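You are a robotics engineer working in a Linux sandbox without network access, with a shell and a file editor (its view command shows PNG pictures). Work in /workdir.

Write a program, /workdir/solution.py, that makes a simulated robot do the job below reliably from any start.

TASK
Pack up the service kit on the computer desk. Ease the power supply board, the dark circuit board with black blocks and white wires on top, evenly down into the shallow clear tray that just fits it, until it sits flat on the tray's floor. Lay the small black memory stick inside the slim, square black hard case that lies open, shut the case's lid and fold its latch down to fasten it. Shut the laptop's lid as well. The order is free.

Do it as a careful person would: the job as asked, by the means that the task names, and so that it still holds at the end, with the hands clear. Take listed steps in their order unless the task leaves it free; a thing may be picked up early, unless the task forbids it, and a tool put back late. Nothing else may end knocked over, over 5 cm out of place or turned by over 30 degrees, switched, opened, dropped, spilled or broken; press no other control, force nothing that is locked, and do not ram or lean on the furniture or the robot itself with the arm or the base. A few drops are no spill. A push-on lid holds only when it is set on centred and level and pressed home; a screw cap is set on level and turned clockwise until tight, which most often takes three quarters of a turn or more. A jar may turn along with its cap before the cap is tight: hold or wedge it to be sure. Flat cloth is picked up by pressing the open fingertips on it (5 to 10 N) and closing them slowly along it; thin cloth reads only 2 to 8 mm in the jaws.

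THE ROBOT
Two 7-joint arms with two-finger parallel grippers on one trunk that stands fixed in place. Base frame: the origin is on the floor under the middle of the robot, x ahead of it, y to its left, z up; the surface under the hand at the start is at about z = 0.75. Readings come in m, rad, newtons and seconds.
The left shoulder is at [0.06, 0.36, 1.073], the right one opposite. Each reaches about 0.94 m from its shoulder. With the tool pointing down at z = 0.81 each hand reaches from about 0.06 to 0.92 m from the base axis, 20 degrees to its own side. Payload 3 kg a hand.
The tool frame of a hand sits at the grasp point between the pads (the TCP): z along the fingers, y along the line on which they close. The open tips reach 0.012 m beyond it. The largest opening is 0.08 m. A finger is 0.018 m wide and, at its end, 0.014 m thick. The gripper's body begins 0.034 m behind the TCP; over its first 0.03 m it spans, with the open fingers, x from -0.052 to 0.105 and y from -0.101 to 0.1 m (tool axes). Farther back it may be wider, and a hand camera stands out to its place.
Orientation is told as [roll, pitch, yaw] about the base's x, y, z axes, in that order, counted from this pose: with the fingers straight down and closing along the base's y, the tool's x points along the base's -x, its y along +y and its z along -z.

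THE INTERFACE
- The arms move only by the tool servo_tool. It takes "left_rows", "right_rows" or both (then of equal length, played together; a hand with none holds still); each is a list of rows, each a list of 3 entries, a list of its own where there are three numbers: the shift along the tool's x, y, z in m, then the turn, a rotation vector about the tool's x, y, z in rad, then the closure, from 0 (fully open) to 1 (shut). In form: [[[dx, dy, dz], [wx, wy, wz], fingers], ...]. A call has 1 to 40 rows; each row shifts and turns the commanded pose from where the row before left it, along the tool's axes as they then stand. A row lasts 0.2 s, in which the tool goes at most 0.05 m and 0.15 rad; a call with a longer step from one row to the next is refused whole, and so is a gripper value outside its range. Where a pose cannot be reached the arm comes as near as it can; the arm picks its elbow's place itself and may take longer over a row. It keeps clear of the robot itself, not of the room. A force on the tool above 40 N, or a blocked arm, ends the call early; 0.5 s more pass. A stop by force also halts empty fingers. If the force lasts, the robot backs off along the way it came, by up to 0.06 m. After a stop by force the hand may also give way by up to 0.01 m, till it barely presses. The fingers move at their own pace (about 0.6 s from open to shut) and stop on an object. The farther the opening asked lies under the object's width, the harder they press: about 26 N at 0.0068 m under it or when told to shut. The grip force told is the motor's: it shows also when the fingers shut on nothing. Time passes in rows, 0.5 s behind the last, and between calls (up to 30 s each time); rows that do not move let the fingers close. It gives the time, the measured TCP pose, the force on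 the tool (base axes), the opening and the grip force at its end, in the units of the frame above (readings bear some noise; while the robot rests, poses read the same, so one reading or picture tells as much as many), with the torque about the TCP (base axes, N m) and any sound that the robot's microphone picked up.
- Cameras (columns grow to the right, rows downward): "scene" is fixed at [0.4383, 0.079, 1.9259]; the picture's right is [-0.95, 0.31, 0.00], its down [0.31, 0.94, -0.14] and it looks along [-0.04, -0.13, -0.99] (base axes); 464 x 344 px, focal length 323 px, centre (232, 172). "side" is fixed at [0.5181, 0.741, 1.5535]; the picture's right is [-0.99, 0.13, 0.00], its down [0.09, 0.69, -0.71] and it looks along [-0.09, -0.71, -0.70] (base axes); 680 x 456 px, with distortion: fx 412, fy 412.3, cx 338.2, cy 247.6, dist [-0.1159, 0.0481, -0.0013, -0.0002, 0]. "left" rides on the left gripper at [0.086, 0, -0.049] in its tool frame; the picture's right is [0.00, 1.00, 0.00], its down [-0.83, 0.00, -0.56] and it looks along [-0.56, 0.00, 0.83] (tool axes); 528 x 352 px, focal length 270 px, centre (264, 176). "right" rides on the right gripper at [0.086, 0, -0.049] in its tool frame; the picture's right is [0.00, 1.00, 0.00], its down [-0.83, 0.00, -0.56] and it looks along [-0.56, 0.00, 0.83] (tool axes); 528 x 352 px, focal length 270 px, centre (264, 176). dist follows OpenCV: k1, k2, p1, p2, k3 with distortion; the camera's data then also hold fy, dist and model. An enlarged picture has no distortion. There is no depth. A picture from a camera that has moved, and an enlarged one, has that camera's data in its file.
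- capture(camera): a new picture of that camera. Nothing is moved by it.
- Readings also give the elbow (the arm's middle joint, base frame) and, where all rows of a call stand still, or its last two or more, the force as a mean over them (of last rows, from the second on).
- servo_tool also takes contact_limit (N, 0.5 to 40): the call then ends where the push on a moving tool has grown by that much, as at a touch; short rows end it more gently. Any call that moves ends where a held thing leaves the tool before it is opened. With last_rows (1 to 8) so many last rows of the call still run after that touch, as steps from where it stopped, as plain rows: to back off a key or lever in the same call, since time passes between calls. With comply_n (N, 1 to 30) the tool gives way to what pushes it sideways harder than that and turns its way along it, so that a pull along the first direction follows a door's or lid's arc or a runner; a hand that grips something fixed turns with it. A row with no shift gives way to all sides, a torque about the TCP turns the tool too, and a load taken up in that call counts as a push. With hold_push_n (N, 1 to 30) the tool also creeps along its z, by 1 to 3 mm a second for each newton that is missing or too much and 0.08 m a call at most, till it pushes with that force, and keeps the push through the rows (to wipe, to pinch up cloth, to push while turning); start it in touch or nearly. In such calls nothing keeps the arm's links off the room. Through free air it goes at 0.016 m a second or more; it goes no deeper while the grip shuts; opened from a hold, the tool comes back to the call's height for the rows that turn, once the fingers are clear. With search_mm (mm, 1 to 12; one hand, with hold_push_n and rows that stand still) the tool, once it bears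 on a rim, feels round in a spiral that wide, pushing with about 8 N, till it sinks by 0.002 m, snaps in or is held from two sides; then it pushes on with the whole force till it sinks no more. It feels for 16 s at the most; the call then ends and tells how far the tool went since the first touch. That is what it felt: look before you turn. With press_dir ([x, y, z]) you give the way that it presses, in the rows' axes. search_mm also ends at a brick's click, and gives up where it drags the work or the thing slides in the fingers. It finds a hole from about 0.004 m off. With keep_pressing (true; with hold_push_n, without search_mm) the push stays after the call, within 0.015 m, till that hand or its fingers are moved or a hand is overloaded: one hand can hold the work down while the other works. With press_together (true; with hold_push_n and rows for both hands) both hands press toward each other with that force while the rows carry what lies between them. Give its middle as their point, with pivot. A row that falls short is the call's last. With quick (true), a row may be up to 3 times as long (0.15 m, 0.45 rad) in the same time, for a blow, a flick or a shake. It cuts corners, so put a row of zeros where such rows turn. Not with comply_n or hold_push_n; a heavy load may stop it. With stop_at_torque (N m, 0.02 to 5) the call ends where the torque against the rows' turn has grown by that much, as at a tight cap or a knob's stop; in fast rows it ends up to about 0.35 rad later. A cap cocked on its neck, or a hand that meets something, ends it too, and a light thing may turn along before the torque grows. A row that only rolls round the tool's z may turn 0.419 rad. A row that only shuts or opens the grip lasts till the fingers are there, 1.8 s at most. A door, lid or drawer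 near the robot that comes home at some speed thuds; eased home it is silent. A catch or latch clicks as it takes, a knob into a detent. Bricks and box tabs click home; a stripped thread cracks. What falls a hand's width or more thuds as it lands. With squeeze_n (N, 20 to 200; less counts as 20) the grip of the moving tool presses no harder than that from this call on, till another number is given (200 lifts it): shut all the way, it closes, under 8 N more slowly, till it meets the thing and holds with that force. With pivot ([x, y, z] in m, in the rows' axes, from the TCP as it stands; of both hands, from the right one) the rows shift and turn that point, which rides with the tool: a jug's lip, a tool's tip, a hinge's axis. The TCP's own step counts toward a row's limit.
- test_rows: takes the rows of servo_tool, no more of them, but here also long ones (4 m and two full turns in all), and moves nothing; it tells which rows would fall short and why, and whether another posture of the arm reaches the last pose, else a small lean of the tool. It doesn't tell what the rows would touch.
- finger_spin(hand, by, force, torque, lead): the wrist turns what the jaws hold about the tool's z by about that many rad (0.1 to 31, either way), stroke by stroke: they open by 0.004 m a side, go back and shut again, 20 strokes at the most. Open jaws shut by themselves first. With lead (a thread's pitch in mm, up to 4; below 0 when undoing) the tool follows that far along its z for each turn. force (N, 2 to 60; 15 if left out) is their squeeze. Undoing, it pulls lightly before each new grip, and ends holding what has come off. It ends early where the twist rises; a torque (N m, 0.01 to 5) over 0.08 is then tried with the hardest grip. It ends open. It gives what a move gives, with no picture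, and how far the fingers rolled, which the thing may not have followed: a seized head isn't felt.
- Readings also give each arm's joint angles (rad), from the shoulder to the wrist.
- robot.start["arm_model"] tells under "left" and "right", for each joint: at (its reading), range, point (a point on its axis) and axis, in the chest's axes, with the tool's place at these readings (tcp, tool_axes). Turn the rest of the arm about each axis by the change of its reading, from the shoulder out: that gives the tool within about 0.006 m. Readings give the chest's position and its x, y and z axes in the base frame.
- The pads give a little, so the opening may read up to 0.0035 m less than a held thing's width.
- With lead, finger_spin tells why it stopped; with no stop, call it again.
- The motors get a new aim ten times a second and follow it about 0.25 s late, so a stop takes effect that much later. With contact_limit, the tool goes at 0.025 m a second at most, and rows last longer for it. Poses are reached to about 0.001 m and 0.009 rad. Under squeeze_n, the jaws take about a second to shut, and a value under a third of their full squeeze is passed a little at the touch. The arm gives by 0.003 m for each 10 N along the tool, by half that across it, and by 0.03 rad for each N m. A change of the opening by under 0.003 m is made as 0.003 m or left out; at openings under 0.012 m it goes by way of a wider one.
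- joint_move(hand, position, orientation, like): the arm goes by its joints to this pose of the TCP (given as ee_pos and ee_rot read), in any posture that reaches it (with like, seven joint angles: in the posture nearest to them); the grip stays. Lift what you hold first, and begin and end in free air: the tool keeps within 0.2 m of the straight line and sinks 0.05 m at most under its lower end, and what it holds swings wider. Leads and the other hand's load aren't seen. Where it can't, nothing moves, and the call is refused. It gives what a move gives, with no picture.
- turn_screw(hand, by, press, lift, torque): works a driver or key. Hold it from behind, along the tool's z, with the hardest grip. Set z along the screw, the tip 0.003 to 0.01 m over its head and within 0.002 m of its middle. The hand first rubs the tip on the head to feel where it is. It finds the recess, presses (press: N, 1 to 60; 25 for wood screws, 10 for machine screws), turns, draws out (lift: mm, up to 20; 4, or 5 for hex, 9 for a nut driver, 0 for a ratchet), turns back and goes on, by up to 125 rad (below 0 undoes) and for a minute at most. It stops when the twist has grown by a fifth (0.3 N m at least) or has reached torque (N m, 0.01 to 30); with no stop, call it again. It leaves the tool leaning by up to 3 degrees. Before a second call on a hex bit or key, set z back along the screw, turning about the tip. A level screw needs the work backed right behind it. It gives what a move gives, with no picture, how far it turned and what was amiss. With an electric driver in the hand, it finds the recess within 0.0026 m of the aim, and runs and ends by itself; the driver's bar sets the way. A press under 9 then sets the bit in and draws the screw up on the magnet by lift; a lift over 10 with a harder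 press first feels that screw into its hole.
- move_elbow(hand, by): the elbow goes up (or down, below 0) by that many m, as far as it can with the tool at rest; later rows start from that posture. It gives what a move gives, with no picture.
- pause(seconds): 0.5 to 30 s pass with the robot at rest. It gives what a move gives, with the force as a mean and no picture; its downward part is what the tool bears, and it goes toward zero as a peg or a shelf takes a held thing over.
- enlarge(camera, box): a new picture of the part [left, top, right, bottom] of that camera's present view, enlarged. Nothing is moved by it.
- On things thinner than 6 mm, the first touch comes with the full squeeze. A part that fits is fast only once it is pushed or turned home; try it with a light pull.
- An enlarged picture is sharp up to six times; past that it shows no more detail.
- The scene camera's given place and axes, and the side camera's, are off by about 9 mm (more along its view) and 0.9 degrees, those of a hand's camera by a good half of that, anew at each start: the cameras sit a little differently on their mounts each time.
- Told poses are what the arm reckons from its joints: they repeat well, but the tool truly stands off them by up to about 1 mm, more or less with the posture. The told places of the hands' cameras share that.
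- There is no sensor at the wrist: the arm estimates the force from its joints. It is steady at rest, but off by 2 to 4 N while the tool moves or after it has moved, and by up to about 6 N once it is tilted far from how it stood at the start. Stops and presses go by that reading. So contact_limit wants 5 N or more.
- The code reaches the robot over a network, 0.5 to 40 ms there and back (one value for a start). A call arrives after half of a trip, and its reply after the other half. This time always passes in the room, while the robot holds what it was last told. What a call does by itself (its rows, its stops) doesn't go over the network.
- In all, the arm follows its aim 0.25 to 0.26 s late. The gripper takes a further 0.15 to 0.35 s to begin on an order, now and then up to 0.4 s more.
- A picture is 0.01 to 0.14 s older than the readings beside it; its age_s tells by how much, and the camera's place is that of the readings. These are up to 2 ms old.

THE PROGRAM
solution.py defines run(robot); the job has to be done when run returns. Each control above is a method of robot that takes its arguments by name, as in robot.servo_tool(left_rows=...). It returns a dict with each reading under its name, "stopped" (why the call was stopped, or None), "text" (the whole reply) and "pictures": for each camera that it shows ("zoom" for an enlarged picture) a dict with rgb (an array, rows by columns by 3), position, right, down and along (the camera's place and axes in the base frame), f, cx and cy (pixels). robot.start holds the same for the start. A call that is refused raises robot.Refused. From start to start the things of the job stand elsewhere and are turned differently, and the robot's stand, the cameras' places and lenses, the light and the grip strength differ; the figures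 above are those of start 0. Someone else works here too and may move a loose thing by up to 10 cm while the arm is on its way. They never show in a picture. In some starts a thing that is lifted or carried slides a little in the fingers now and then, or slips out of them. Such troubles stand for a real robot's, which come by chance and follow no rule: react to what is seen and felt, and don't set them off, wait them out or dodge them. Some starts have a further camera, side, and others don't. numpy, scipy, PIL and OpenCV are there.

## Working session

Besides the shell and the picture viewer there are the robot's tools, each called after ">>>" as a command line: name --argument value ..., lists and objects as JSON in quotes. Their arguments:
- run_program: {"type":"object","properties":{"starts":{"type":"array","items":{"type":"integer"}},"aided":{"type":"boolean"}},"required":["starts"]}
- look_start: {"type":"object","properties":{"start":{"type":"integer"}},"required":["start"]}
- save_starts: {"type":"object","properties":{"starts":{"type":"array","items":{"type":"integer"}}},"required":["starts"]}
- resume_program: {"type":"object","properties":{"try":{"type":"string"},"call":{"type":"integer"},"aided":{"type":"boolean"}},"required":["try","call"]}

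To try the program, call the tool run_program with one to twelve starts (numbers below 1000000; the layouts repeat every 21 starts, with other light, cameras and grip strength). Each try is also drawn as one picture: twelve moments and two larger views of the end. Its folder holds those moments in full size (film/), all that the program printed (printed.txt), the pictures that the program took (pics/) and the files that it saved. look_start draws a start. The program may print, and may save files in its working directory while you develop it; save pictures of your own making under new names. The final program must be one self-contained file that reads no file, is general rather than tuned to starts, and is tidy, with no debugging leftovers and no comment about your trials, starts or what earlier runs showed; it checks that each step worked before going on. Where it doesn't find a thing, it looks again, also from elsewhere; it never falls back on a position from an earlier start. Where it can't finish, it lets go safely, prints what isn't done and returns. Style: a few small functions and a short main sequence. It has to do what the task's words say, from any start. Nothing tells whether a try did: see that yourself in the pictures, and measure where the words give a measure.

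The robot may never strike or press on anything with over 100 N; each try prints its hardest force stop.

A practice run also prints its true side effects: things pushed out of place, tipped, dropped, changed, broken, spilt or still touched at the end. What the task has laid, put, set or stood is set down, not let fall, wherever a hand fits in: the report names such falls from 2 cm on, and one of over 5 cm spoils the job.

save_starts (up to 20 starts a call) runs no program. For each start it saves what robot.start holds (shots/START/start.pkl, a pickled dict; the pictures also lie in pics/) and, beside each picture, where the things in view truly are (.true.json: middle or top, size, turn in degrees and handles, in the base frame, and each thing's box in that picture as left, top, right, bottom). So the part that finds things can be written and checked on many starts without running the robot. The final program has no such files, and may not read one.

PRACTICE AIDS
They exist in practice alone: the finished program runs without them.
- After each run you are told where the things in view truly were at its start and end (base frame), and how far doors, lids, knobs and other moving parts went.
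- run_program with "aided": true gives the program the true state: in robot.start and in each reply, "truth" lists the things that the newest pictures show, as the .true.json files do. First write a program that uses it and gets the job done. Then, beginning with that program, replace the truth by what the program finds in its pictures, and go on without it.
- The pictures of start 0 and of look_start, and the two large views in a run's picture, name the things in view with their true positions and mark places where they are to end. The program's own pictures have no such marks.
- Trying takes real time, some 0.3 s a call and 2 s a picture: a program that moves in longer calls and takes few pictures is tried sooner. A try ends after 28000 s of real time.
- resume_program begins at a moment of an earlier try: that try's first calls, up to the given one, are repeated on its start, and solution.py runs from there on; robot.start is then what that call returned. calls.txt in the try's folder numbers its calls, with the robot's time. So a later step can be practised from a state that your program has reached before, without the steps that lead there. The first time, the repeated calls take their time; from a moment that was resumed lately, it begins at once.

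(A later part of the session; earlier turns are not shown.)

```bash
cd /workdir && cat src/a_shapes.py src/b_vision.py
```

```text
"""Pack the service kit: stick into the case, case shut and latched, board into the tray, laptop shut."""
import contextlib
import dataclasses
import functools
import itertools

import cv2
import numpy as np
from scipy.ndimage import map_coordinates, maximum_filter
from scipy.optimize import least_squares
from scipy.spatial.transform import Rotation

PI = np.pi
DESK = 0.75
inv, norm, rad = np.linalg.inv, np.linalg.norm, np.radians


class Failed(Exception):
    """A step did not work out."""


# ---------------------------------------------------------------- frames and shapes

def shift(x=0.0, y=0.0, z=0.0):
    frame = np.eye(4)
    frame[:3, 3] = x, y, z
    return frame


def turn(x=0.0, y=0.0, z=0.0):
    """The frame turned by a rotation vector."""
    frame = np.eye(4)
    frame[:3, :3] = cv2.Rodrigues(np.array([x, y, z], float))[0]
    return frame


def apply(frame, points):
    return np.asarray(points, float) @ frame[:3, :3].T + frame[:3, 3]


def wrap(angle, period=2 * PI):
    return (angle + period / 2) % period - period / 2


class Box:
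    """A part of a thing, given in mm. Traced parts have edges crisp enough to be fitted to pictures."""

    def __init__(self, x, y, z, frame=None, bevel=0, traced=True):
        limits = np.array([x, y, z]) / 1000
        self.frame = (shift() if frame is None else frame) @ shift(*limits.mean(1))
        self.half = np.ptp(limits, axis=1) / 2
        self.traced = traced
        signs = np.array(list(itertools.product((-1, 1), repeat=3)))
        cuts = np.eye(3)[:2] * bevel / 1000
        self.corners = apply(self.frame, np.vstack([signs * (self.half - cut) for cut in cuts]))
        self.grid = apply(self.frame, self.half * list(itertools.product(*[np.linspace(-1, 1, 5)] * 2, (-1, 1))))

    def distance(self, points):
        over = abs(apply(inv(self.frame), points)) - self.half
        return norm(np.maximum(over, 0), axis=-1) + np.minimum(over.max(-1), 0)


@dataclasses.dataclass(eq=False)
class Thing:
    """Boxes that stand at a place (x, y, yaw) on a level floor. The first box gives the footprint."""
    name: str
    parts: list
    width: float = 0.0          # between the fingers
    spot: tuple = (0, 0, 0)     # where a fingertip can press on it to slide it
    place: np.ndarray = None
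    floor: float = DESK

    @property
    def frame(self):
        return shift(*self.place[:2], self.floor) @ turn(z=self.place[2])

    def at(self, place, **changes):
        return dataclasses.replace(self, place=np.array(place, float), **changes)

    def distance(self, points):
        local = apply(inv(self.frame), points)
        return np.min([part.distance(local) for part in self.parts], axis=0, initial=1.0)


def case_lid(angle):
    """The lid's frame in the case's: the hinge runs along x, and the shut lid along -y."""
    return shift(0, 0.068, 0.023) @ turn(x=-rad(angle))


def case_parts(lid=110, latch=80):
    flap = case_lid(lid) @ shift(0, -0.134, 0.0025) @ turn(x=-rad(latch))
    return [Box((-64.5, 64.5), (-62.5, 68), (0, 20), bevel=6),
            Box((-64, 64), (-130.5, -1), (1, 6.5), case_lid(lid), bevel=4),
            Box((-15, 15), (-5, 4), (-18, 2), flap, traced=False),
            Box((-15, 15), (-68, -62), (12, 16), traced=False),
            Box((-62, 62), (66, 69), (21, 24), traced=False)]


def laptop_lid(angle):
    """The lid's frame in the laptop's: the hinge runs along y, and the shut lid along -x."""
    return shift(z=0.025) @ turn(y=rad(angle))


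def laptop_parts(lid=101):
    return [Box((-229, 2), (-167.5, 167.5), (6, 20), bevel=6),
            Box((-227, 0), (-167, 167), (-3, 4), laptop_lid(lid), bevel=6, traced=not lid),
            Box((0, 21), (-115, 115), (0, 24), traced=False)]


BOARD_PARTS = [Box((-65, 65), (-45, 45), (0, 2)),
               Box((-59, 40), (1, 35), (2, 39)),
               Box((-58, 40), (-34, -4), (2, 32), traced=False),
               Box((-60, 66), (-37, -24), (22, 50), traced=False)]
TRAY_PARTS = [Box((-75.5, 75.5), (-55.5, 55.5), (2, 23), bevel=8)]
STICK_PARTS = [Box((-8.5, 8.5), (-30.5, 18), (1, 9), bevel=2),
               Box((-6.5, 6.5), (18, 31), (3, 7))]
FRONT = -0.3
# What the hands keep clear of, in the frame of the laptop, which has its own place on the desk.
SURROUNDINGS = [Box(*limits, traced=False) for limits in (
    ((-1000, 600), (-900, -720), (-700, 1500)),     # wall
    ((100, 500), (-215, 330), (0, 600)),            # hutch
    ((40, 200), (-90, 150), (540, 600)),            # paper hanging over the hutch
    ((165, 330), (-675, -460), (0, 125)),           # carton
    ((210, 295), (-432, -348), (0, 100)),           # pen pot
    ((-68, -6), (204, 292), (0, 94)),               # bag
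    ((-199, -189), (183, 193), (0, 14)),            # small cap
    ((20, 90), (265, 375), (0, 260)),               # cable hanks
    ((-107, -8), (323, 400), (0, 92)),              # tool rack, row by row
    ((-155, 0), (367, 400), (0, 75)),
    ((-200, 0), (411, 500), (0, 100)),
    ((-250, 0), (455, 500), (0, 130)))]


# ---------------------------------------------------------------- seeing

class View:
    """A hand camera's picture. Its warmth (red over blue) sets wood off from all else, also in shadow."""

    def __init__(self, picture, mount, fingers=()):
        rgb = cv2.GaussianBlur(picture["rgb"].astype(np.float32), (0, 0), 0.8)
        red, blue = rgb[..., 0], rgb[..., 2]
        self.warmth = (red - blue) / (red + blue + 20)
        self.light = np.log(rgb.mean(2) + 8)
        self.axes = np.stack([picture[key] for key in ("right", "down", "along")], 1)
        self.origin = np.asarray(picture["position"])
        self.f, self.centre = picture["f"], np.array([picture["cx"], picture["cy"]]) - 0.5
        self.size = np.array(red.shape[::-1])
        self.mount, self.fingers = mount, list(fingers)

    def local(self, points):
        return ((points - self.origin) @ self.axes - self.mount[:3]) @ cv2.Rodrigues(self.mount[3:])[0]

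    def project(self, points):
        local = self.local(points)
        return self.centre + self.f * local[..., :2] / np.maximum(local[..., 2:], 0.01)

    def shows(self, pixels, margin=4):
        return ((pixels >= margin) & (pixels < self.size - 1 - margin)).all(-1)

    def hides(self, corners, pixels, margin=0.0):
        """Which pixels lie within a margin of the outline of a convex body."""
        ring = cv2.convexHull(self.project(corners).astype(np.float32))[:, 0]
        normals = outward(np.roll(ring, -1, 0) - ring)
        return (pixels @ normals.T - (ring * normals).sum(1)).max(-1) < margin


def outward(sides):
    return sides[:, ::-1] * [1, -1] / (norm(sides, axis=1, keepdims=True) + 1e-9)


def sample(image, pixels):
    return map_coordinates(image, [pixels[..., 1], pixels[..., 0]], order=1, mode="nearest")


def outline(view, thing, others):
    """Points on the thing's free silhouette, in its own frame, and their outward normals in the picture."""
    frame = thing.frame
    covers = view.fingers + [apply(other.frame, part.corners) for other in others for part in other.parts]
    spacing = thing.parts[0].half.max() / 14
    points, normals = [np.zeros((0, 3))], [np.zeros((0, 2))]
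    for part in (part for part in thing.parts if part.traced):
        pixels = view.project(apply(frame, part.corners))
        ring = cv2.convexHull(pixels.astype(np.float32), returnPoints=False)[:, 0]
        after = np.roll(ring, -1)
        counts = (norm(part.corners[after] - part.corners[ring], axis=1) / spacing).astype(int)
        counts[counts < 4] = 0
        side = np.repeat(np.arange(len(ring)), counts)
        along = np.concatenate([(np.arange(n) + 1) / (n + 1) for n in counts])[:, None]
        spots = part.corners[ring[side]] * (1 - along) + part.corners[after[side]] * along
        normal = outward(pixels[after] - pixels[ring])[side]
        seen = view.project(apply(frame, spots))
        gap = 2 + 0.002 * view.f / np.maximum(view.local(apply(frame, spots))[:, 2], 0.01)
        keep = view.shows(seen)
        for cover in covers:
            keep &= ~view.hides(cover, seen, gap)
        for sibling in (sibling for sibling in thing.parts if sibling is not part):
            keep &= ~view.hides(apply(frame, sibling.corners), seen, 0 if sibling.traced else gap)
        points.append(spots[keep])
        normals.append(normal[keep])
    return np.vstack(points), np.vstack(normals)


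def edges(view, thing, others, reach):
    """Matches outline points to steps up in warmth within reach (m).

    Returns the matches' misfit in pixels as a function of the present places, and the number of points."""
    points, normals = outline(view, thing, others)
    world = apply(thing.frame, points)
    pixels, scale = view.project(world), view.f / view.local(world)[:, 2]
    span = np.clip(reach * scale, 3, 60)[:, None]
    steps = np.arange(-int(span.max(initial=3)) - 2, int(span.max(initial=3)) + 3)
    profile = sample(view.warmth, pixels[:, None] + steps[:, None] * normals[:, None])
    slope = profile[:, 2:] - profile[:, :-2]
    before, here, after = slope[:, :-2], slope[:, 1:-1], slope[:, 2:]
    merit = here * (here >= before) * (here > after) * np.clip(1 - 0.6 * (steps[2:-2] / span) ** 2, 0, 1)
    pick = np.arange(len(points)), merit.argmax(1)
    good = merit[pick] > 0.025
    bend = np.minimum(before[pick] - 2 * here[pick] + after[pick], -1e-6)
    found = pixels + normals * (steps[2:-2][pick[1]] + (before[pick] - after[pick]) / (2 * bend) + BIAS)[:, None]
    noise = np.hypot(0.4, 0.0004 * scale)[good]

    def misfit():
        return ((view.project(apply(thing.frame, points[good])) - found[good]) * normals[good]).sum(1) / noise
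    misfit.data=(points[good],found[good],normals[good],noise)
    return misfit, len(points)

BIAS=0.5
def fit(things, views, others=(), reaches=(0.012, 0.005, 0.002), mount=None):
    """Moves the things, and a camera's mount if given, till their outlines lie on the pictures' edges.

    Returns for each thing the share of its outline that was matched."""
    unknowns = [thing.place for thing in things] + ([] if mount is None else [mount])
    slack = np.array([0.01, 0.01, 0.2] * len(things) + ([] if mount is None else [0.001] * 3 + [0.0018] * 3))
    cuts = np.cumsum([len(unknown) for unknown in unknowns])[:-1]

    def residuals(values):
        for unknown, value in zip(unknowns, np.split(values, cuts)):
            unknown[:] = value
        errors = np.concatenate([misfit() for match in matches for misfit, _ in match])
        return np.concatenate([np.sign(errors) * soft * np.sqrt(np.log1p((errors / soft) ** 2)),
                               (values - prior) / slack])

    for reach in reaches:
        matches = [[edges(view, thing, [t for t in [*things, *others] if t is not thing], reach) for view in views]
                   for thing in things]
        values, soft = np.concatenate(unknowns), max(1.0, reach / 0.003)
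        prior = values * (np.arange(len(values)) < 3 * len(things))
        residuals(least_squares(residuals, values, x_scale=slack, max_nfev=10, ftol=1e-3).x)
    return [sum((abs(misfit()) < 2.5).sum() for misfit, _ in match) / max(30, sum(count for _, count in match))
            for match in matches]


def likely_places(thing, views, low, high, count):
    """The places between two corners where the thing's footprint stands out best from the wood."""
    part = thing.parts[0]
    cell = min(0.005, part.half[:2].min() / 3)
    pad = int(norm(part.half) / cell) + 8
    xs, ys = (np.arange(a - pad * cell, b + pad * cell, cell) for a, b in zip(low, high))
    grid = np.stack(np.broadcast_arrays(xs[:, None], ys, thing.floor + part.half[2]), -1)
    maps = []
    for view in views:
        pixels = view.project(grid)
        shown = view.shows(pixels, 0)
        for finger in view.fingers:
            shown &= ~view.hides(finger, pixels, 4)
        maps.append(np.where(shown, sample(view.warmth, pixels), np.nan))
    maps = np.array(maps, np.float32)
    rim = [(np.roll([sign, along], axis) * part.half[:2], np.roll([sign, 0], axis))
           for axis in (0, 1) for sign in (-1, 1)
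           for along in np.linspace(-0.75, 0.75, 2 + int(3 * part.half[1 - axis] / part.half[:2].max()))]
    yaws = np.arange(0, PI, rad(6))
    scores = np.zeros((len(yaws), len(xs) - 2 * pad, len(ys) - 2 * pad), np.float32)
    for score, yaw in zip(scores, yaws):
        for point, normal in rim:
            pair = (point + np.outer([-1.6, 2.6], normal * cell)) @ turn(z=yaw)[:2, :2].T
            inner, outer = (maps[:, i:i + score.shape[0], j:j + score.shape[1]]
                            for i, j in pad + np.rint(pair / cell).astype(int))
            score += np.nansum(np.tanh((outer - inner) / 0.2), 0)
    peaks = np.argwhere(scores == maximum_filter(scores, 9, mode=("wrap", "nearest", "nearest")))
    best = peaks[np.argsort(-scores[tuple(peaks.T)])[:count]]
    return [(xs[pad + i], ys[pad + j], yaws[k]) for k, i, j in best]


def search(thing, views, others, low, high):
    """The best fitting place of a thing between two corners, and the share of its outline matched there."""
    part = thing.parts[0]
    ways = 4 if abs(part.half[0] - part.half[1]) < 0.005 else 2
    best = None, 0.0
    for x, y, yaw in likely_places(thing, views, low, high, 4):
        if any(other.distance([x, y, other.floor + 0.001]) < 0 for other in others):
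            continue
        for way in yaw + np.arange(ways) * 2 * PI / ways:
            guess = thing.at([*apply(shift(x, y) @ turn(z=way), -part.frame[:3, 3])[:2], way])
            trials = [guess.at(guess.place) for _ in views]
            shares = np.array([fit([trial], [view], others)[0] for trial, view in zip(trials, views)])
            if shares.mean() > best[1]:
                best = np.average([trial.place for trial in trials], 0, shares ** 4), shares.mean()
    return best
```

```bash
cd /workdir && cat src/c_motion.py src/d_desk.py
```

```text
# ---------------------------------------------------------------- moving

DOWN = np.diag([-1.0, 1, -1, 1])
HAND_RODS = [((0, -80, -58), (0, 80, -58), 25), ((0, -92, -46), (0, 92, -46), 12),      # body
             ((0, -78, -90), (0, 78, -90), 28), ((0, -55, -130), (0, 55, -130), 35),
             ((-22, 0, -70), (84, 0, -62), 28), ((0, 0, -150), (0, 0, -230), 58)]       # camera, wrist
WRIST, REACH = (0, 0, -0.21), 0.785


def tool(x=0.0, y=0.0, z=0.0, yaw=0.0, lean_x=0.0, lean_y=0.0):
    """A pose with the fingers down, turned by yaw and then leant about a level axis."""
    return shift(x, y, z) @ turn(lean_x, lean_y) @ turn(z=yaw) @ DOWN


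def rotation(frame):
    return Rotation.from_matrix(frame[:3, :3]).as_rotvec()


def steps(poses, length, angle):
    """The way through the poses, cut into steps of at most that length and angle."""
    way = [poses[0]]
    for start, end in zip(poses, poses[1:]):
        offset, twist = (end - start)[:3, 3], rotation(inv(start) @ end)
        count = int(np.ceil(max(norm(offset) / length, norm(twist) / angle) - 1e-6))
        way += [shift(*offset * part) @ start @ turn(*twist * part) for part in np.arange(1, count + 1) / count]
    return way


@functools.lru_cache
def hand_balls(opening):
    """Balls (x, y, z, radius) that fill the hand, in the tool's frame."""
    fingers = [((x, side * (opening * 500 + tip), 9), (x, side * (opening * 500 + root), -30), 3.5)
               for x in (-6, 0, 6) for side in (-1, 1) for tip, root in ((3, 3), (11, 23))]
    return np.array([[*point, radius] for start, end, radius in HAND_RODS + fingers
                     for point in np.linspace(start, end, 2 + int(norm(np.subtract(end, start)) / (4 + radius / 2)))]
                    ) / 1000


def detours(start, end, height_cost):
    """Ways up, across and down between two sets of tool coordinates, bent aside at random, the shortest first."""
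    random, ways = np.random.default_rng(0), []
    for rise, spread in itertools.product((0, 0.025, 0.05, 0.1, 0.16, 0.22), np.linspace(0, 0.13, 150)):
        way = np.array([start, start, *np.linspace(start, end, 4), end, end])
        way[2:-2, :2] += spread * (random.normal(size=(4, 2)) + random.normal(size=2)) * (random.random((4, 1)) < 0.7)
        way[1:-1, 2] = np.maximum(way[1:-1, 2], min(start[2], end[2]) + rise)
        ways.append(way)
    return sorted(ways, key=lambda way: norm(np.diff(way[:, :3], axis=0), axis=1).sum() + height_cost * way[:, 2].max())


class Arm:
    def __init__(self, robot, name, things):
        self.robot, self.name, self.things, self.reply = robot, name, things, robot.start
        self.side = 1 if name == "left" else -1
        self.shoulder = np.array([0.06, 0.36 * self.side, 1.073])
        self.mount = np.zeros(6)        # how the camera sits off its told place: shift, then turn
        self.opening = 0.0
        self.load = self.hold = self.source = None      # the held thing, its frame in the tool's, where it was taken

    def read(self, key):
        return self.reply[f"{self.name}_{key}"]

    @property
    def pose(self):
        return shift(*self.read("ee_pos")) @ turn(*Rotation.from_euler("xyz", self.read("ee_rot")).as_rotvec()) @ DOWN

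    def heading(self, pose):
        """The yaw at which the wrist stands in the middle of its range."""
        return np.arctan2(*(pose[:3, 3] - self.shoulder)[1::-1]) - self.side * PI / 4

    def coordinates(self, pose):
        """The arguments of tool() for a pose, with the yaw that lies within the wrist's range."""
        up = -pose[:3, 2]
        lean = np.array([-up[1], up[0]]) / np.sinc(np.arccos(min(up[2], 1)) / PI)
        level = turn(*-lean) @ pose @ DOWN
        middle = self.heading(pose)
        return np.array([*pose[:3, 3], middle + wrap(np.arctan2(level[1, 0], level[0, 0]) - middle), *lean])

    def rows(self, poses, length, angle):
        way = steps([self.pose, *poses], length, angle)
        changes = [inv(start) @ end for start, end in zip(way, way[1:])]
        return [[change[:3, 3].tolist(), rotation(change).tolist(), 1 - self.opening / 0.08] for change in changes]

    def reaches(self, poses):
        reply = self.robot.test_rows(**{f"{self.name}_rows": self.rows(poses, 1.0, 1.5)})
        return not reply.get(f"{self.name} hand would fall short")

    def servo(self, poses, step, **options):
        """Plays the way through the poses and tells why it stopped early, if it did."""
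        rows = self.rows(poses, step, 0.14)
        for first in range(0, len(rows), 40):
            self.reply = self.robot.servo_tool(**{f"{self.name}_rows": rows[first:first + 40]}, **options)
            if self.load and abs(self.read("width") - self.load.width) > 0.007:
                lost, self.load = self.load, None
                raise Failed(f"the {lost.name} slipped in the fingers")
            if self.reply["stopped"]:
                return self.reply["stopped"]

    def move(self, *poses, step=0.04, **options):
        stopped = self.servo(poses, step, **options)
        if stopped or norm((self.pose - poses[-1])[:3, 3]) > 0.008:
            raise Failed(f"the {self.name} hand did not arrive ({stopped})")

    def rise(self, height):
        self.servo([shift(z=height) @ self.pose], 0.008 if self.load else 0.025)

    def touch(self, pose, force=6):
        """Feels its way down to just past the pose; returns how far above it something was met."""
        stopped = self.servo([shift(z=0.006) @ pose], 0.004, contact_limit=force)
        if not stopped:
            self.servo([shift(z=-0.008) @ pose], 0.0012, contact_limit=force)
        return (self.pose - pose)[2, 3]

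    def grip(self, opening, **options):
        self.opening = opening
        self.reply = self.robot.servo_tool(**{f"{self.name}_rows": [[[0] * 3, [0] * 3, 1 - opening / 0.08]] * 3},
                                           **options)

    def obstacles(self, *without):
        return [thing for thing in self.things if thing.place is not None and thing not in (self.load, *without)]

    def clearance(self, poses, opening, obstacles):
        """The least gap that hand, forearm and load leave to the obstacles on the way through the poses."""
        balls = hand_balls(opening)
        if self.load:
            balls = np.vstack([balls, np.pad(apply(self.hold, self.load.parts[0].grid), ((0, 0), (0, 1)))])
        way = steps(poses, 0.025, 0.25)
        wrists = np.array([apply(pose, WRIST) for pose in way])
        back = self.shoulder + [0, 0, 0.1] - wrists
        forearms = wrists[:, None] + (back / norm(back, axis=1, keepdims=True))[:, None] * [[0.09], [0.16], [0.24]]
        points = np.hstack([[apply(pose, balls[:, :3]) for pose in way], forearms])
        radii = np.r_[balls[:, 3], [0.06] * 3]
        return min(((thing.distance(points) - radii).min() for thing in obstacles), default=1.0)

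    def within_reach(self, poses):
        return all(norm(apply(pose, WRIST) - self.shoulder) < REACH for pose in poses)

    def route(self, goal):
        """The shortest free way to the goal. A load stays low and over the desk."""
        def gap(*poses):
            return self.clearance(poses, self.opening, self.obstacles())

        start, end = self.coordinates(self.pose), self.coordinates(goal)
        wanted = min(0.01 if self.load else 0.025, gap(self.pose) - 0.003, gap(goal) - 0.003)
        nearest = min(start[0], end[0], self.things[0].place[0] + FRONT + 0.035 if self.load else 0.25)
        for way in detours(start, end, 10 if self.load else 0):
            poses = [tool(*place) for place in way]
            if (way[:, 0].min() >= nearest and self.within_reach(poses[2:-2])
                    and all(gap(*leg) >= wanted for leg in zip(poses, poses[1:]))):
                return poses[1:]
        raise Failed(f"the {self.name} hand has no free way")

    def tuck_elbow(self):
        """The elbow drifts sideways while the hand turns; this brings it back over the arm, clear of the wall."""
        joints = np.array(self.read("joint angles"))
        if abs(joints[2]) > 0.2:
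            with contextlib.suppress(self.robot.Refused):
                self.reply = self.robot.joint_move(hand=self.name, position=self.read("ee_pos"),
                                                   orientation=self.read("ee_rot"),
                                                   like=(joints * [1, 1, -1, 1, 1, 1, 1]).tolist())

    def travel(self, goal):
        step = 0.015 if self.load else 0.04
        way = steps([self.pose, *self.route(goal)], step * 0.9, 0.125)
        for first in range(1, len(way), 7):
            self.move(*way[first:first + 7], step=step)
            self.tuck_elbow()

    def rank(self, thing, options, obstacles):
        """The options that leave the hand room, the cheapest and roomiest first.

        An option is (cost, opening, poses in the thing's frame). Its first two poses also clear the thing's lid."""
        lid = thing.at(thing.place, parts=[part for part in thing.parts if part.corners[:, 2].max() > 0.06])
        ranked = []
        for cost, opening, local in options:
            poses = [thing.frame @ pose for pose in local]
            wrist, twist = self.coordinates(poses[0])[3] - [self.heading(poses[0]), self.coordinates(self.pose)[3]]
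            if self.within_reach(poses) and abs(wrist) < 2.65:
                gap = min(self.clearance(poses, opening, obstacles), self.clearance(poses[:2], opening, [lid]))
                if gap > 0.003:
                    ranked.append((cost + 0.2 * abs(twist) + 0.1 * wrist ** 2 + 0.03 / min(gap, 0.03), opening, local))
        return sorted(ranked, key=lambda option: option[0])

    def choose(self, thing, options):
        """The opening and poses of the best option that the arm can carry out, or None."""
        for _, opening, local in self.rank(thing, options, self.obstacles(thing))[:12]:
            poses = [thing.frame @ pose for pose in local]
            with contextlib.suppress(Failed):
                if self.reaches(self.route(poses[0]) + poses[1:]):
                    return opening, local


CAMERA, SIGHT = np.array([0.086, 0, -0.049]), np.array([-0.56, 0, 0.828])
TOURS = {"left": [(-0.15, 0.12, 0.9, 0.3, 0.44), (-0.15, 0.02, 0, 0.2, 0.44),
                  (-0.15, 0.1, -1.57, 0.3, 0.44), (-0.18, 0.15, -2.8, 0.4, 0.44)],
         "right": [(-0.08, -0.44, -1.5, 0.15, 0.5), (-0.1, -0.2, 0, 0.3, 0.5), (-0.08, -0.46, 0, 0.3, 0.5),
                   (-0.08, -0.44, 1.57, 0.45, 0.5), (-0.08, -0.44, 2.9, 0.4, 0.5)]}


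def viewpoint(x, y, yaw, pitch, distance):
    """The tool's pose at which its camera looks at a point of the desk."""
    return shift(x, y) @ turn(z=yaw) @ turn(y=pitch) @ DOWN @ shift(*-(CAMERA + distance * SIGHT))


class Desk:
    def __init__(self, robot):
        self.robot = robot
        self.laptop = Thing("laptop", laptop_parts())
        self.case = Thing("case", case_parts())
        self.tray = Thing("tray", TRAY_PARTS, spot=(0, 0, 0.004))
        self.board = Thing("board", BOARD_PARTS, width=0.07, spot=(-0.009, 0.012, 0.038))
        self.stick = Thing("stick", STICK_PARTS, width=0.018, spot=(0, -0.005, 0.009))
        self.surroundings = Thing("surroundings", SURROUNDINGS)
        self.things = [self.laptop, self.case, self.tray, self.board, self.stick, self.surroundings]
        self.arms = self.left, self.right = [Arm(robot, name, self.things) for name in ("left", "right")]
        self.done = set()
```

```bash
cd /workdir && cat src/e_steps.py src/x_log.py src/x_aided.py
```

```text
# ---------------------------------------------------------------- handling

LEANS = [(0, 0)] + [(lean * np.cos(way), lean * np.sin(way)) for lean in (0.25, 0.5) for way in np.arange(4) * PI / 2]
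QUARTERS = np.arange(4) * PI / 2


def descent(pose, height):
    return [shift(z=height) @ pose, pose]


def park(arm):
    home = tool(0.3, 0.37 * arm.side, 1.17)
    if norm((arm.pose - home)[:3, 3]) > 0.01:
        arm.travel(home)


def choose(desk, arm, thing, options):
    park(desk.right if arm is desk.left else desk.left)
    return arm.choose(thing, options)


def approach(desk, arm, thing, options):
    """Goes to the start of the best option, looks at the thing once more, and returns the option's poses."""
    for _ in range(3):
        choice = choose(desk, arm, thing, options)
        if not choice:
            raise Failed(f"the hand has no room at the {thing.name}")
        arm.travel(thing.frame @ choice[1][0])
        if desk.confirm(arm, thing) < 0.003:
            if not arm.load:
                arm.grip(choice[0])
            return [thing.frame @ pose for pose in choice[1]]
    raise Failed(f"the {thing.name} does not stay where it was seen")


def make_room(desk, arm, thing, options):
    """If no option leaves the hand room, slides the thing a little way under a fingertip to where one does."""
    if choose(desk, arm, thing, options):
        return
    others, shifts = arm.obstacles(thing), {}
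    for length, way in itertools.product((0.012, 0.02, 0.03, 0.04), np.arange(8) * PI / 4):
        offset = length * np.array([np.cos(way), np.sin(way), 0])
        moved = thing.at(thing.place + offset)
        if all(other.distance(apply(moved.frame, thing.parts[0].grid)).min() > 0 for other in others):
            shifts.update({cost + 250 * length: offset for cost, _, _ in arm.rank(moved, options, others)})
    if not shifts:
        raise Failed(f"the hand has no room at the {thing.name}")
    slide = shift(*shifts[min(shifts)] @ thing.frame[:3, :3])
    presses = [(norm(lean), shift(z=0.012) @ tool(*thing.spot, yaw, *lean)) for yaw in QUARTERS for lean in LEANS[:5]]
    above, start, end = approach(desk, arm, thing, [(4 * lean, 0, [*descent(pose, 0.1), slide @ pose])
                                                    for lean, pose in presses])
    arm.move(above, shift(z=0.02) @ start)
    if abs(arm.touch(start)) < 0.004:
        arm.servo([shift(*shifts[min(shifts)]) @ arm.pose], 0.003, hold_push_n=6)
    arm.rise(0.1)
    desk.confirm(arm, thing)


def pick(desk, arm, thing, options):
    above, grasp = approach(desk, arm, thing, options)
    arm.move(above, shift(z=0.04) @ grasp)
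    if desk.confirm(arm, thing) > 0.003:
        raise Failed(f"the {thing.name} has been moved")
    arm.servo([grasp], 0.003, contact_limit=6)
    if (arm.pose - grasp)[2, 3] > 0.003:
        raise Failed(f"the fingers met something on their way to the {thing.name}")
    arm.grip(0, squeeze_n=40)
    if abs(arm.read("width") - thing.width) > 0.005:
        raise Failed(f"the fingers missed the {thing.name}")
    arm.load, arm.hold, arm.source = thing, inv(grasp) @ thing.frame, grasp
    desk.robot.capture(camera=arm.name)
    arm.rise(0.015)
    desk.robot.capture(camera=arm.name)


def put(arm, pose):
    """Lowers the load till it bears, and lets go of it if it stands as low as it should."""
    arm.move(shift(z=(arm.pose - pose)[2, 3]) @ pose, shift(z=0.028) @ pose, step=0.015)
    if abs(arm.touch(pose)) > 0.005:
        raise Failed(f"the {arm.load.name} did not come to rest where it should")
    let_go(arm)


def let_go(arm):
    thing, arm.load = arm.load, None
    frame = arm.pose @ arm.hold
    thing.place = np.array([*frame[:2, 3], np.arctan2(frame[1, 0], frame[0, 0])])
    arm.grip(arm.read("width") + 0.007)
    arm.rise(0.1)


# ---------------------------------------------------------------- the steps

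def shut_laptop(desk):
    laptop, arm = desk.laptop, desk.left
    sweep = laptop.at(laptop.place, parts=[laptop_parts(angle)[1] for angle in range(0, 101, 5)])
    if any(sweep.distance(apply(desk.case.frame, part.grid)).min() < 0.005 for part in desk.case.parts):
        raise Failed("the case's lid stands in the way of the laptop's")
    arcs = [[tool(*apply(laptop_lid(angle), [-0.192 - 0.0003 * angle, y, 0.022]), lean_y=-0.45)
             for angle in np.linspace(103.5, 4, 11)] for y in (0, 0.05, 0.1)]
    above, hook, *arc = approach(desk, arm, laptop, [(arc[0][1, 3], 0, [shift(z=0.045) @ arc[0], *arc]) for arc in arcs])
    arm.move(above, hook, contact_limit=8)
    arm.move(*arc, step=0.012)
    gap = arm.touch(shift(z=DESK + 0.0435 - arc[-1][2, 3]) @ arc[-1], force=8)
    arm.rise(0.15)
    if abs(gap) > 0.004:
        raise Failed("the laptop's lid does not lie on its base")
    laptop.parts = laptop_parts(0)
    desk.confirm(arm, laptop)


def stow_stick(desk):
    stick, case = desk.stick, desk.case
    grasps = [(0.015 / (opening - 0.018), opening, descent(tool(0, y, 0.0145, yaw), 0.1))
              for opening in (0.04, 0.032, 0.026) for y in (-0.004, 0.006) for yaw in QUARTERS[1::2]]
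    places = [(20 * abs(y), 0.028, descent(tool(0, y, 0.0175, yaw), 0.035))
              for y in (0, -0.01, -0.02) for yaw in np.arange(12) * PI / 6]
    relays = [(abs(y) - 100 * x, 0.026, descent(tool(x, y, 0.0145, yaw), 0.045))
              for x in (-0.265, -0.275) for y in (0, 0.06) for yaw in np.arange(8) * PI / 4]
    front = Thing("front of the desk", [], place=desk.laptop.place)
    for _ in range(2):
        arm = desk.right if desk.right.rank(stick, grasps, desk.right.obstacles(stick)) else desk.left
        make_room(desk, arm, stick, grasps)
        direct = arm is desk.right or choose(desk, arm, case, places)
        pick(desk, arm, stick, grasps)
        put(arm, approach(desk, arm, *((case, places) if direct else (front, relays)))[-1])
        desk.confirm(arm, stick)
        if direct:
            return
    raise Failed("neither hand can take the stick to the case")


def shut_case(desk):
    case, arm = desk.case, desk.right
    options = []
    for x, yaw, lean in itertools.product((-0.04, 0.04), QUARTERS, LEANS):
        arc = [tool(*apply(case_lid(angle), [x, -0.11 - 0.0002 * angle, 0.022]), yaw, *lean)
               for angle in np.linspace(118, 5, 8)]
        options.append((4 * norm(lean), 0, [arc[0] @ shift(z=-0.05), *arc]))
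    above, behind, *arc = approach(desk, arm, case, options)
    arm.move(above, behind, contact_limit=6)
    arm.move(*arc, step=0.012)
    gap = arm.touch(shift(z=DESK + 0.0425 - arc[-1][2, 3]) @ arc[-1])
    arm.rise(0.1)
    if abs(gap) > 0.004:
        raise Failed("the case's lid does not lie on its rim")
    case.parts = case_parts(0)
    desk.confirm(arm, case)


def fasten_latch(desk):
    case, arm = desk.case, desk.right
    options = [(cost, 0, [tool(0, y - half, z, yaw) for y, z in ((-0.079, 0.12), (-0.079, 0.05), (-0.079, 0.017), (-0.072, 0.017))])
               for yaw, half, cost in zip(QUARTERS, (0.014, 0.007) * 2, (0, -1) * 2)]
    above, over, *stroke = approach(desk, arm, case, options)
    arm.move(above, over)
    arm.move(*stroke, stroke[0], step=0.003)
    arm.rise(0.1)
    case.parts = case_parts(0, 0)
    desk.confirm(arm, case)


def seat_board(desk):
    board, tray, arm = desk.board, desk.tray, desk.right
    grasps = [(0, 0.08, descent(tool(-0.009, 0, 0.034, yaw), 0.1)) for yaw in (0, PI)]

    def places(grasp):
        return [(0, 0.08, descent(shift(z=0.004) @ turn(z=yaw) @ grasp, 0.035)) for yaw in (0, PI)]

    make_room(desk, arm, tray, places(grasps[0][2][1]))
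    make_room(desk, arm, board, grasps)
    pick(desk, arm, board, grasps)
    put(arm, approach(desk, arm, tray, places(inv(arm.hold)))[-1])
    desk.confirm(arm, board)


def recover(desk):
    """Sets down whatever is held or caught in the fingers, and lifts the hands clear."""
    for arm in desk.arms:
        with contextlib.suppress(Failed):
            if arm.load:
                arm.rise(0.02)
                arm.travel(shift(z=0.015) @ arm.source)
        arm.load = None
        if arm.opening == 0 and arm.read("width") > 0.002:
            arm.touch(shift(z=DESK + 0.02 - arm.pose[2, 3]) @ arm.pose)
            arm.grip(min(0.08, arm.read("width") + 0.007))
        if arm.pose[2, 3] < DESK + 0.1:
            arm.rise(0.1)


STEPS = {shut_laptop: None, stow_stick: None, shut_case: stow_stick, seat_board: None, fasten_latch: shut_case}


def run(robot):
    desk = Desk(robot)
    for _ in range(6):
        desk.survey()
        for step, needed in STEPS.items():
            if step not in desk.done and needed in (None, *desk.done):
                try:
                    step(desk)
                    desk.done.add(step)
                except Failed as trouble:
                    print(f"{step.__name__}: {trouble}")
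                    recover(desk)
                    desk.survey()
        if len(desk.done) == len(STEPS):
            break
    for arm in desk.arms:
        park(arm)
    for step in STEPS.keys() - desk.done:
        print("Not done:", step.__name__.replace("_", " the "))


# ======== development harness
import pickle, sys, time, traceback
NM={'case':'hard tool wallet','board':'power supply board','tray':'parts tray','stick':'memory stick','laptop':'laptop lid','lid':'hard tool wallet lid','latch':'hard tool wallet latch'}
class Spy:
    def __init__(s,r): s.r=r;s.start=r.start;s.Refused=r.Refused;s.T={};s.log=[];s.note('start',{},r.start)
    def note(s,n,k,o):
        for t in o.get('truth') or []:
            if t['name'] in NM.values(): s.T[t['name']]=t
        f=sys._getframe(2);st=[]
        while f and f.f_code.co_name!='run': st.append(f.f_code.co_name);f=f.f_back
        s.log.append(dict(call=n,args=k,stack=st[::-1],T=dict(s.T),seen=[t['name'] for t in o.get('truth') or []],o={a:b for a,b in o.items() if a not in('pictures','truth')}))
    def __getattr__(s,n):
        def f(**k):
            o=getattr(s.r,n)(**k);s.note(n,k,o);return o
        return f
def tplace(T,n):
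    if n=='laptop': return np.array([*T['laptop lid']['pivot'][:2],0.])
    t=T[NM[n]];return np.array([*(t.get('centre') or t['top'])[:2],rad(t['yaw'])])
_run=run;_print=print
def print(*a,**k): SPY.log.append(dict(call='print',text=' '.join(map(str,a))));_print(' '.join(map(str,a))[:100])
def say(*a): SPY.log.append(dict(call='say',text=' '.join(map(str,a))))
def run(robot):
    global SPY;SPY=Spy(robot)
    try: _run(SPY)
    except Exception: say(traceback.format_exc());print('CRASH',traceback.format_exc()[-150:])
    SPY.capture(camera='scene');pickle.dump(SPY.log,open('log.pkl','wb'))
def _survey(self):
    for arm in self.arms: arm.opening=0;park(arm)
    self.robot.capture(camera='scene')
    for t in self.things[:5]: t.place=tplace(self.robot.T,t.name)
    for t in (self.stick,self.board): t.floor=self.robot.T[NM[t.name]]['foot_top_z'][0]
    self.surroundings.place=self.laptop.place
    for arm in self.arms:
        self.robot.capture(camera=arm.name)
        for v in TOURS[arm.name]:
            arm.travel(self.laptop.frame@viewpoint(*v));self.robot.capture(camera=arm.name)
        park(arm)
    for t in self.things[:5]: t.place[:]=tplace(self.robot.T,t.name)
def _confirm(self,arm,t):
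    if not t.parts: return 0
    self.robot.capture(camera=arm.name);p=tplace(self.robot.T,t.name);d=norm((p-t.place)[:2]);t.place[:]=p
    if d>.003: say('moved',t.name,round(d,3))
    return d
Desk.survey=_survey;Desk.confirm=_confirm
```

```bash
cd /workdir && cat rep.py show.py off.py offplan.py dev.py mont.py ed.py; cat t7.py; ls runs | tr '\n' ' '
```

```text
import pickle,sys,glob,numpy as np
from show import st,NM
from scipy.spatial.transform import Rotation as R
for f in sorted(glob.glob(f'runs/{sys.argv[1]}_*/log.pkl'),key=lambda f:int(f.split('start')[1].split('/')[0])):
    L=pickle.load(open(f,'rb'));C=[e for e in L if 'o' in e];T=C[-1]['T'];s=f.split('start')[1].split('/')[0]
    from truth import truth
    wall=truth(int(s)%21)['laptop lid']['pivot'][1]-.72
    gap=min(e['o']['right_elbow'][1]-wall for e in C if 'right_elbow' in e['o'])
    odd={k:v for e in C for k,v in e['o'].items() if not k.startswith(('left_','right_','chest','stopped','left hand','right hand')) and k not in('t','text','heard','arm_model')}
    print(s,'elbow gap %.3f'%gap,'tucks',sum(e['call']=='joint_move' for e in C),str(odd)[:150])
    prev=None
    for k,e in enumerate(C):
        if e['call']!='servo_tool' or not T: continue
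        h='left' if 'left_rows' in e['args'] else 'right';o=e['o'];w=o[h+'_width']
        n='board' if abs(w-.07)<.002 else 'stick' if abs(w-.0175)<.002 else None
        if not n or NM[n] not in e['seen']: prev=prev if n else None;continue
        t=st(e['T'],n);rel=np.r_[R.from_euler('z',-o[h+'_ee_rot'][2]).apply(np.array(t[:3])-o[h+'_ee_pos'])*1e3,t[4]]
        if prev is not None and abs(rel-prev).max()>2.5: print('    slide',k,n,e['stack'][-3],prev.round(),rel.round())
        prev=rel
import pickle,sys,numpy as np
NM={'case':'hard tool wallet','board':'power supply board','tray':'parts tray','stick':'memory stick'}
def st(T,n):
    t=T.get(NM[n]);return t and (*(t.get('centre') or t['top']),t['yaw'],t.get('tilt',0))
if __name__=='__main__':
  L=pickle.load(open(f'runs/{sys.argv[1]}/log.pkl','rb'));pat=sys.argv[2] if len(sys.argv)>2 else '';prev={};k=-1
  for e in L:
    if e['call'] in('print','say'):
        if 'no room at the laptop' not in e['text']: print('   >>',e['text'].replace(chr(10),' ')[-110:])
        continue
    k+=1;o=e['o'];T=e['T'];cur={n:st(T,n) for n in NM};cur.update({n[-9:]:T[n]['now'] for n in T if 'now' in T[n]})
    if cur['tray']: cur['tray']=cur['tray'][:2]+cur['tray'][3:4]
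    ch={n:v for n,v in cur.items() if prev.get(n)!=v};prev=cur;s='/'.join(x for x in e['stack'] if x not in('servo','f'))
    if pat not in s or (e['call']=='test_rows' and 'short:' not in o['text']) or (e['call']=='enlarge'): continue
    h='left' if 'left_rows' in e['args'] else 'right'
    x=''
    if e['call']=='servo_tool': x=f"{h[0]} {o[h+'_ee_pos']} y{o[h+'_ee_rot'][2]:.2f} F{o[h+'_ft_force']} w{o[h+'_width']} {(o['stopped'] or '').split(':')[-1][:24]} "+' '.join(f'{a}:{b}' for a,b in o.items() if not a.startswith(('left','right','chest')) and a not in('t','text') and not a.startswith('stopped'))
    elif e['call']=='test_rows': x=o['text'][:90]
    else: x=e['call']
    print(k,o.get('t',''),s[-16:],x.replace(', ',' '),str(ch or '').replace(', ',' '))
import pickle,sys
from truth import truth
exec(''.join(open('src/'+f).read() for f in('a_shapes.py','b_vision.py','c_motion.py','d_desk.py','e_steps.py','x_log.py')))
print=_print
class Fake:
    def __init__(s,n): s.start=pickle.load(open(f'shots/{n}/start.pkl','rb'));s.T=truth(n)
    def test_rows(s,**k): return {}
    capture=test_rows
def world(n):
    r=Fake(n);d=Desk(r)
    for t in d.things[:5]: t.place=tplace(r.T,t.name)
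    d.surroundings.place=d.laptop.place;return d
# kinematic dry run of the planner
exec(open('off.py').read())
from multiprocessing import Pool
def setp(a,p):
    a.reply=dict(a.reply);a.reply[a.name+'_ee_pos']=p[:3,3].tolist();a.reply[a.name+'_ee_rot']=Rotation.from_matrix((p@DOWN)[:3,:3]).as_euler('xyz').tolist()
def servo(a,poses,step,**k):
    if 'hold_push_n' in k: t=sys._getframe(1).f_locals['thing'];d=(poses[-1]-a.pose)[:2,3];t.place[:2]+=d;OUT.append(f'drag {t.name} {norm(d)*1e3:.0f}')
    if a.load:
        h=max(p[2,3] for p in poses)-DESK
        if h>.11: OUT.append(f'high {a.load.name}')
    setp(a,poses[-1]);a.reply['heard']='click'
def touch(a,p,force=6): setp(a,p);return 0
def grip(a,o,**k):
    a.opening=o;a.reply=dict(a.reply);a.reply[a.name+'_width']=o
    if 'squeeze_n' in k: t=sys._getframe(1).f_locals['thing'];a.reply[a.name+'_width']=t.width;OUT.append(a.name[0]+':'+t.name)
Arm.servo=servo;Arm.touch=touch;Arm.grip=grip;Arm.tuck_elbow=lambda a:None
def survey(d):
    for a in d.arms:
        a.opening=0;park(a)
        for v in TOURS[a.name]: a.travel(d.laptop.frame@viewpoint(*v))
        park(a)
Desk.survey=survey;Desk.confirm=lambda *a,**k:0
def print(*a): OUT.append(' '.join(map(str,a)))
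def go(n):
    global OUT,Desk;OUT=[];d=world(n%21);D=Desk;Desk=lambda r:d;t0=time.time()
    if n>20: shuffle(d,n)
    try: _run(None)
    except Exception as e: OUT.append('CRASH '+repr(e))
    Desk=D
    return f'{n} {time.time()-t0:.0f}s '+' | '.join(dict.fromkeys(OUT))
def shuffle(d,n):
    g=np.random.default_rng(n);o=d.laptop.place
    for t in (d.case,d.tray,d.board): t.place=None
    while True:
        for t in (d.case,d.tray,d.board): t.place=o+[g.uniform(-.24,.05 if t is not d.tray else .11),g.uniform(-.64 if t is not d.case else -.5,-.255),g.uniform(-PI,PI)]
        if all(min(x.distance(apply(t.frame,p.grid)).min() for p in t.parts for x in d.things if x is not t)>.015 and norm(t.place[:2]-[.06,-.36])<.77 for t in (d.case,d.tray,d.board)): break
    while True:
        d.stick.place=o+[g.uniform(-.285,-.12),g.uniform(0,.295),g.uniform(-PI,PI)]
        if min(x.distance(apply(d.stick.frame,p.grid)).min() for p in d.stick.parts for x in d.things if x is not d.stick)>.006: break
if __name__=='__main__':
    for r in Pool(2).map(go,eval(sys.argv[1]),1): _print(r)
import numpy as np,cv2,json,glob,itertools
from scipy.spatial.transform import Rotation as Rot
from scipy.optimize import least_squares
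from mont import mont
def load(f):
    c=json.load(open(f.replace('.png','.json')))
    for k in('position','right','down','along'): c[k]=np.array(c[k])
    c['rgb']=cv2.imread(f)[...,::-1].copy(); c['file']=f; return c
def ext(c,e):
    A=np.stack([c['right'],c['down'],c['along']],1)
    return c['position']+A@e[:3],A@Rot.from_rotvec(e[3:6]).as_matrix()
def proj(c,P,e=np.zeros(6)):
    p,A=ext(c,e);d=(np.asarray(P)-p)@A
    return d[...,:2]/d[...,2:]*c['f']+[c['cx']-.5,c['cy']-.5]
def ray(c,u,e=np.zeros(6)):
    p,A=ext(c,e);u=np.asarray(u,float)
    d=np.concatenate([(u-[c['cx']-.5,c['cy']-.5])/c['f'],np.ones(u.shape[:-1]+(1,))],-1)@A.T
    return p,d/np.linalg.norm(d,axis=-1,keepdims=True)
def tri(obs,e=np.zeros(6)):
    M=np.zeros((3,3));b=np.zeros(3)
    for c,u in obs:
        p,d=ray(c,u,e);Q=np.eye(3)-np.outer(d,d);M+=Q;b+=Q@p
    P=np.linalg.solve(M,b);return P,max(np.linalg.norm(proj(c,P,e)-u) for c,u in obs)
def calib(pics,verbose=True):
    sift=cv2.SIFT_create(1500,contrastThreshold=0.015,enable_precise_upscale=True);F=[]
    for c in pics:
        g=(255*(cv2.cvtColor(c['rgb'],cv2.COLOR_RGB2GRAY)/255)**.7).astype(np.uint8)
        k,d=sift.detectAndCompute(g,None);F.append((np.array([a.pt for a in k]),d))
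    M=[]
    for i,j in itertools.combinations(range(len(pics)),2):
        if np.linalg.norm(pics[i]['position']-pics[j]['position'])<.02: continue
        m=[a for a,b in cv2.BFMatcher().knnMatch(F[i][1],F[j][1],k=2) if a.distance<.75*b.distance]
        if m: M.append([pics[i],pics[j],F[i][0][[a.queryIdx for a in m]],F[j][0][[a.trainIdx for a in m]]])
    def res1(m,e):
        p,a=ray(m[0],m[2],e);q,b=ray(m[1],m[3],e);t=(q-p)/np.linalg.norm(q-p)
        na,nb=np.cross(t,a),np.cross(t,b)
        return (na*b).sum(1)/np.sqrt((na**2).sum(1)/m[1]['f']**2+(nb**2).sum(1)/m[0]['f']**2)
    e=np.zeros(6)
    for gate,sc in((25,3),(4,.7),(1.2,.3)):
        K=[]
        for m in M:
            k=abs(res1(m,e))<gate;K.append([m[0],m[1],m[2][k],m[3][k]])
        r=least_squares(lambda e:np.concatenate([res1(m,e) for m in K]+[.1*e/np.array([.004]*3+[.006]*3)]),e,loss='cauchy',f_scale=sc,x_scale=.005);e=r.x
    if verbose: print(len(r.fun),np.median(abs(r.fun)).round(3),(e*1000).round(2),(np.sqrt(np.diag(np.linalg.inv(r.jac.T@r.jac)))*300).round(2))
    return e
def boxv(x0,x1,y0,y1,z0,z1): return np.array(list(itertools.product((x0,x1),(y0,y1),(z0,z1))))/1000
ED=[(a,b) for a in range(8) for b in range(a) if bin(a^b).count('1')==1]
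def place(V,x,y,yaw): return Rot.from_euler('z',yaw).apply(V)+[x,y,.75]
def overlay(c,boxes,e,sc=2,gamma=.45,crop=None):
    im=(255*(c['rgb'][...,::-1]/255)**gamma).astype(np.uint8);im=cv2.resize(im,None,fx=sc,fy=sc,interpolation=cv2.INTER_CUBIC)
    cols=[(0,255,0),(255,255,0),(255,0,255),(0,255,255),(255,100,100),(255,255,255)]
    for k,V in enumerate(boxes):
        for a,b in ED:
            L=V[a]+np.linspace(0,1,21)[:,None]*(V[b]-V[a]);L=L[(L-c['position'])@c['along']>.02]
            if len(L)<2: continue
            u=((proj(c,L[[0,-1]],e)+.5)*sc-.5)*16
            cv2.line(im,tuple(u[0].astype(int).tolist()),tuple(u[1].astype(int).tolist()),cols[k%6],1,cv2.LINE_8,4)
    return im
import pickle
def dataset(run):
    log=pickle.load(open(f'runs/{run}/log.pkl','rb'))
    F=[f for f in sorted(glob.glob(f'runs/{run}/pics/*.png')) if '/000_' not in f]
    assert len(F)==len(log)
    return [dict(load(f),hand=h,tag=t,T=T) for f,(h,t,T) in zip(F,log)]
import sys,cv2,numpy as np
def mont(files,out,cols=3,scale=1.0,gamma=1.0,labels=None):
    ims=[]
    for i,f in enumerate(files):
        im=cv2.imread(f) if isinstance(f,str) else f
        if gamma!=1: im=(255*(im/255.)**gamma).astype(np.uint8)
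        im=cv2.resize(im,None,fx=scale,fy=scale,interpolation=cv2.INTER_AREA if scale<1 else cv2.INTER_CUBIC)
        lab=labels[i] if labels else (f.replace('/pics','')[-28:] if isinstance(f,str) else str(i))
        cv2.putText(im,str(lab),(3,12),0,0.4,(0,255,255),1)
        ims.append(im)
    h=max(i.shape[0] for i in ims);w=max(i.shape[1] for i in ims)
    rows=(len(ims)+cols-1)//cols
    M=np.zeros((rows*h,cols*w,3),np.uint8)
    for k,i in enumerate(ims): M[k//cols*h:k//cols*h+i.shape[0],k%cols*w:k%cols*w+i.shape[1]]=i
    cv2.imwrite(out,M)
if __name__=='__main__':
    mont(sys.argv[5:],sys.argv[1],int(sys.argv[2]),float(sys.argv[3]),float(sys.argv[4]))
class Ed:
    def __init__(s,f): s.f='/workdir/src/'+f
    def __enter__(s): s.s=open(s.f).read();return s
    def __exit__(s,t,*a):
        if t is None: open(s.f,'w').write(s.s)
    def __call__(s,a,b):
        assert a in s.s,a
        s.s=s.s.replace(a,b)
    def span(s,a,b,new):
        i=s.s.index(a);j=s.s.index(b,i) if b else len(s.s);s.s=s.s[:i]+new+s.s[j:]
exec(open('t5.py').read().split("if __name__")[0])
hand=sys.argv[1]
parts={'case':case_parts(),'tray':TRAY_PARTS,'board':BOARD_PARTS} if hand=='right' else {'laptop':laptop_parts(0),'stick':STICK_PARTS}
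traced=[(n,i) for n in parts for i,p in enumerate(parts[n]) if p.traced]
sets=[]
for s in (0,1,2,3,4,5,7,9,14,16,17,19):
    D=dev.dataset(f'007_start{s}');m=np.zeros(6);T=D[-1]['T']
    th=[Thing(n,parts[n],tplace(T,n)) for n in parts]
    Z=[mk(c,m) for c in D if c['hand']==hand and c['tag']!=('survey' if hand=='right' else 'first')]
    fit(th,Z,[],mount=m);sets.append((s,th,Z,m,T))
tot={k:np.zeros(6) for k in traced}
for it in range(5):
    nd=6*len(traced);k=6+3*len(parts);N=nd+k*len(sets);H=np.zeros((N,N));g=np.zeros(N);allr=[]
    for si,(s,th,Z,m,T) in enumerate(sets):
        o=nd+k*si
        for ti,t in enumerate(th):
            for v in Z:
                mf,_=edges(v,t,[x for x in th if x is not t],.003);P,found,nn,noise=mf.data
                if not len(P): continue
                f=lambda P:((v.project(apply(t.frame,P))-found)*nn).sum(1)/noise
                r=f(P);J=np.zeros((len(r),N));allr.append(r)
                for j in range(6): m[j]+=1e-5;J[:,o+j]=(f(P)-r)/1e-5;m[j]-=1e-5
                for j in range(3): t.place[j]+=1e-5;J[:,o+6+3*ti+j]=(f(P)-r)/1e-5;t.place[j]-=1e-5
                own=np.argmin([abs(p.distance(P))+(not p.traced) for p in t.parts],0)
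                for i,p in enumerate(t.parts):
                    if not p.traced: continue
                    sl=apply(inv(p.frame),P)/p.half;b=6*traced.index((t.name,i))
                    for a in range(3):
                        d=(f(P+1e-5*p.frame[:3,a])-r)/1e-5*(own==i)
                        J[:,b+2*a]=d*(1-sl[:,a])/2;J[:,b+2*a+1]=d*(1+sl[:,a])/2
                w=1/(1+(r/1.5)**2)/15;H+=J.T@(J*w[:,None]);g+=J.T@(w*r)
            sg=np.array([.0007,.0007,.006]);ii=o+6+3*ti+np.arange(3);H[ii,ii]+=1/sg**2;g[ii]+=(t.place-tplace(T,t.name))/sg**2
        ii=o+np.arange(6);sg=np.array([.003,.003,.005]+[.005]*3);H[ii,ii]+=1/sg**2;g[ii]+=m/sg**2
    ii=np.arange(nd);H[ii,ii]+=1/.003**2;g[ii]+=np.concatenate(list(tot.values()))/.003**2
    d=-np.linalg.solve(H,g);print('med',np.median(abs(np.concatenate(allr))))
    for b,(n,i) in enumerate(traced):
        p=parts[n][i];dd=d[6*b:6*b+6].reshape(3,2);tot[n,i]+=dd.ravel()
        sl=apply(inv(p.frame),p.corners)/p.half;p.half=p.half+(dd[:,1]-dd[:,0])/2;p.frame=p.frame@shift(*dd.mean(1));p.corners=apply(p.frame,sl*p.half)
    for si,(s,th,Z,m,T) in enumerate(sets):
        o=nd+k*si;m+=d[o:o+6]
        for ti,t in enumerate(th): t.place+=d[o+6+3*ti:o+9+3*ti]
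for k in tot: print(k,(tot[k]*1e3).round(1))
out={}
for s,th,Z,m,T in sets:
    m0=m.copy();out[s]=m0;q=fit(th,Z,[],mount=m);print(s,np.round(q,2),' | '.join(err(t,T) for t in th),(m0*1e3).round(1),((m-m0)*1e3).round(1))
pickle.dump(out,open(f'mount_{hand}.pkl','wb'))
003_start8 004_start8 005_start8 006_start5 007_start0 007_start1 007_start14 007_start16 007_start17 007_start19 007_start2 007_start3 007_start4 007_start5 007_start7 007_start9 008_start0 009_start1 009_start17 009_start18 009_start19 009_start2 009_start3 009_start4 009_start5 009_start6 009_start7 009_start8 009_start9 010_start4 011_start22 011_start23 011_start26 011_start28 011_start31 011_start34 011_start38 011_start39 011_start40 011_start44 011_start52 011_start55 
```

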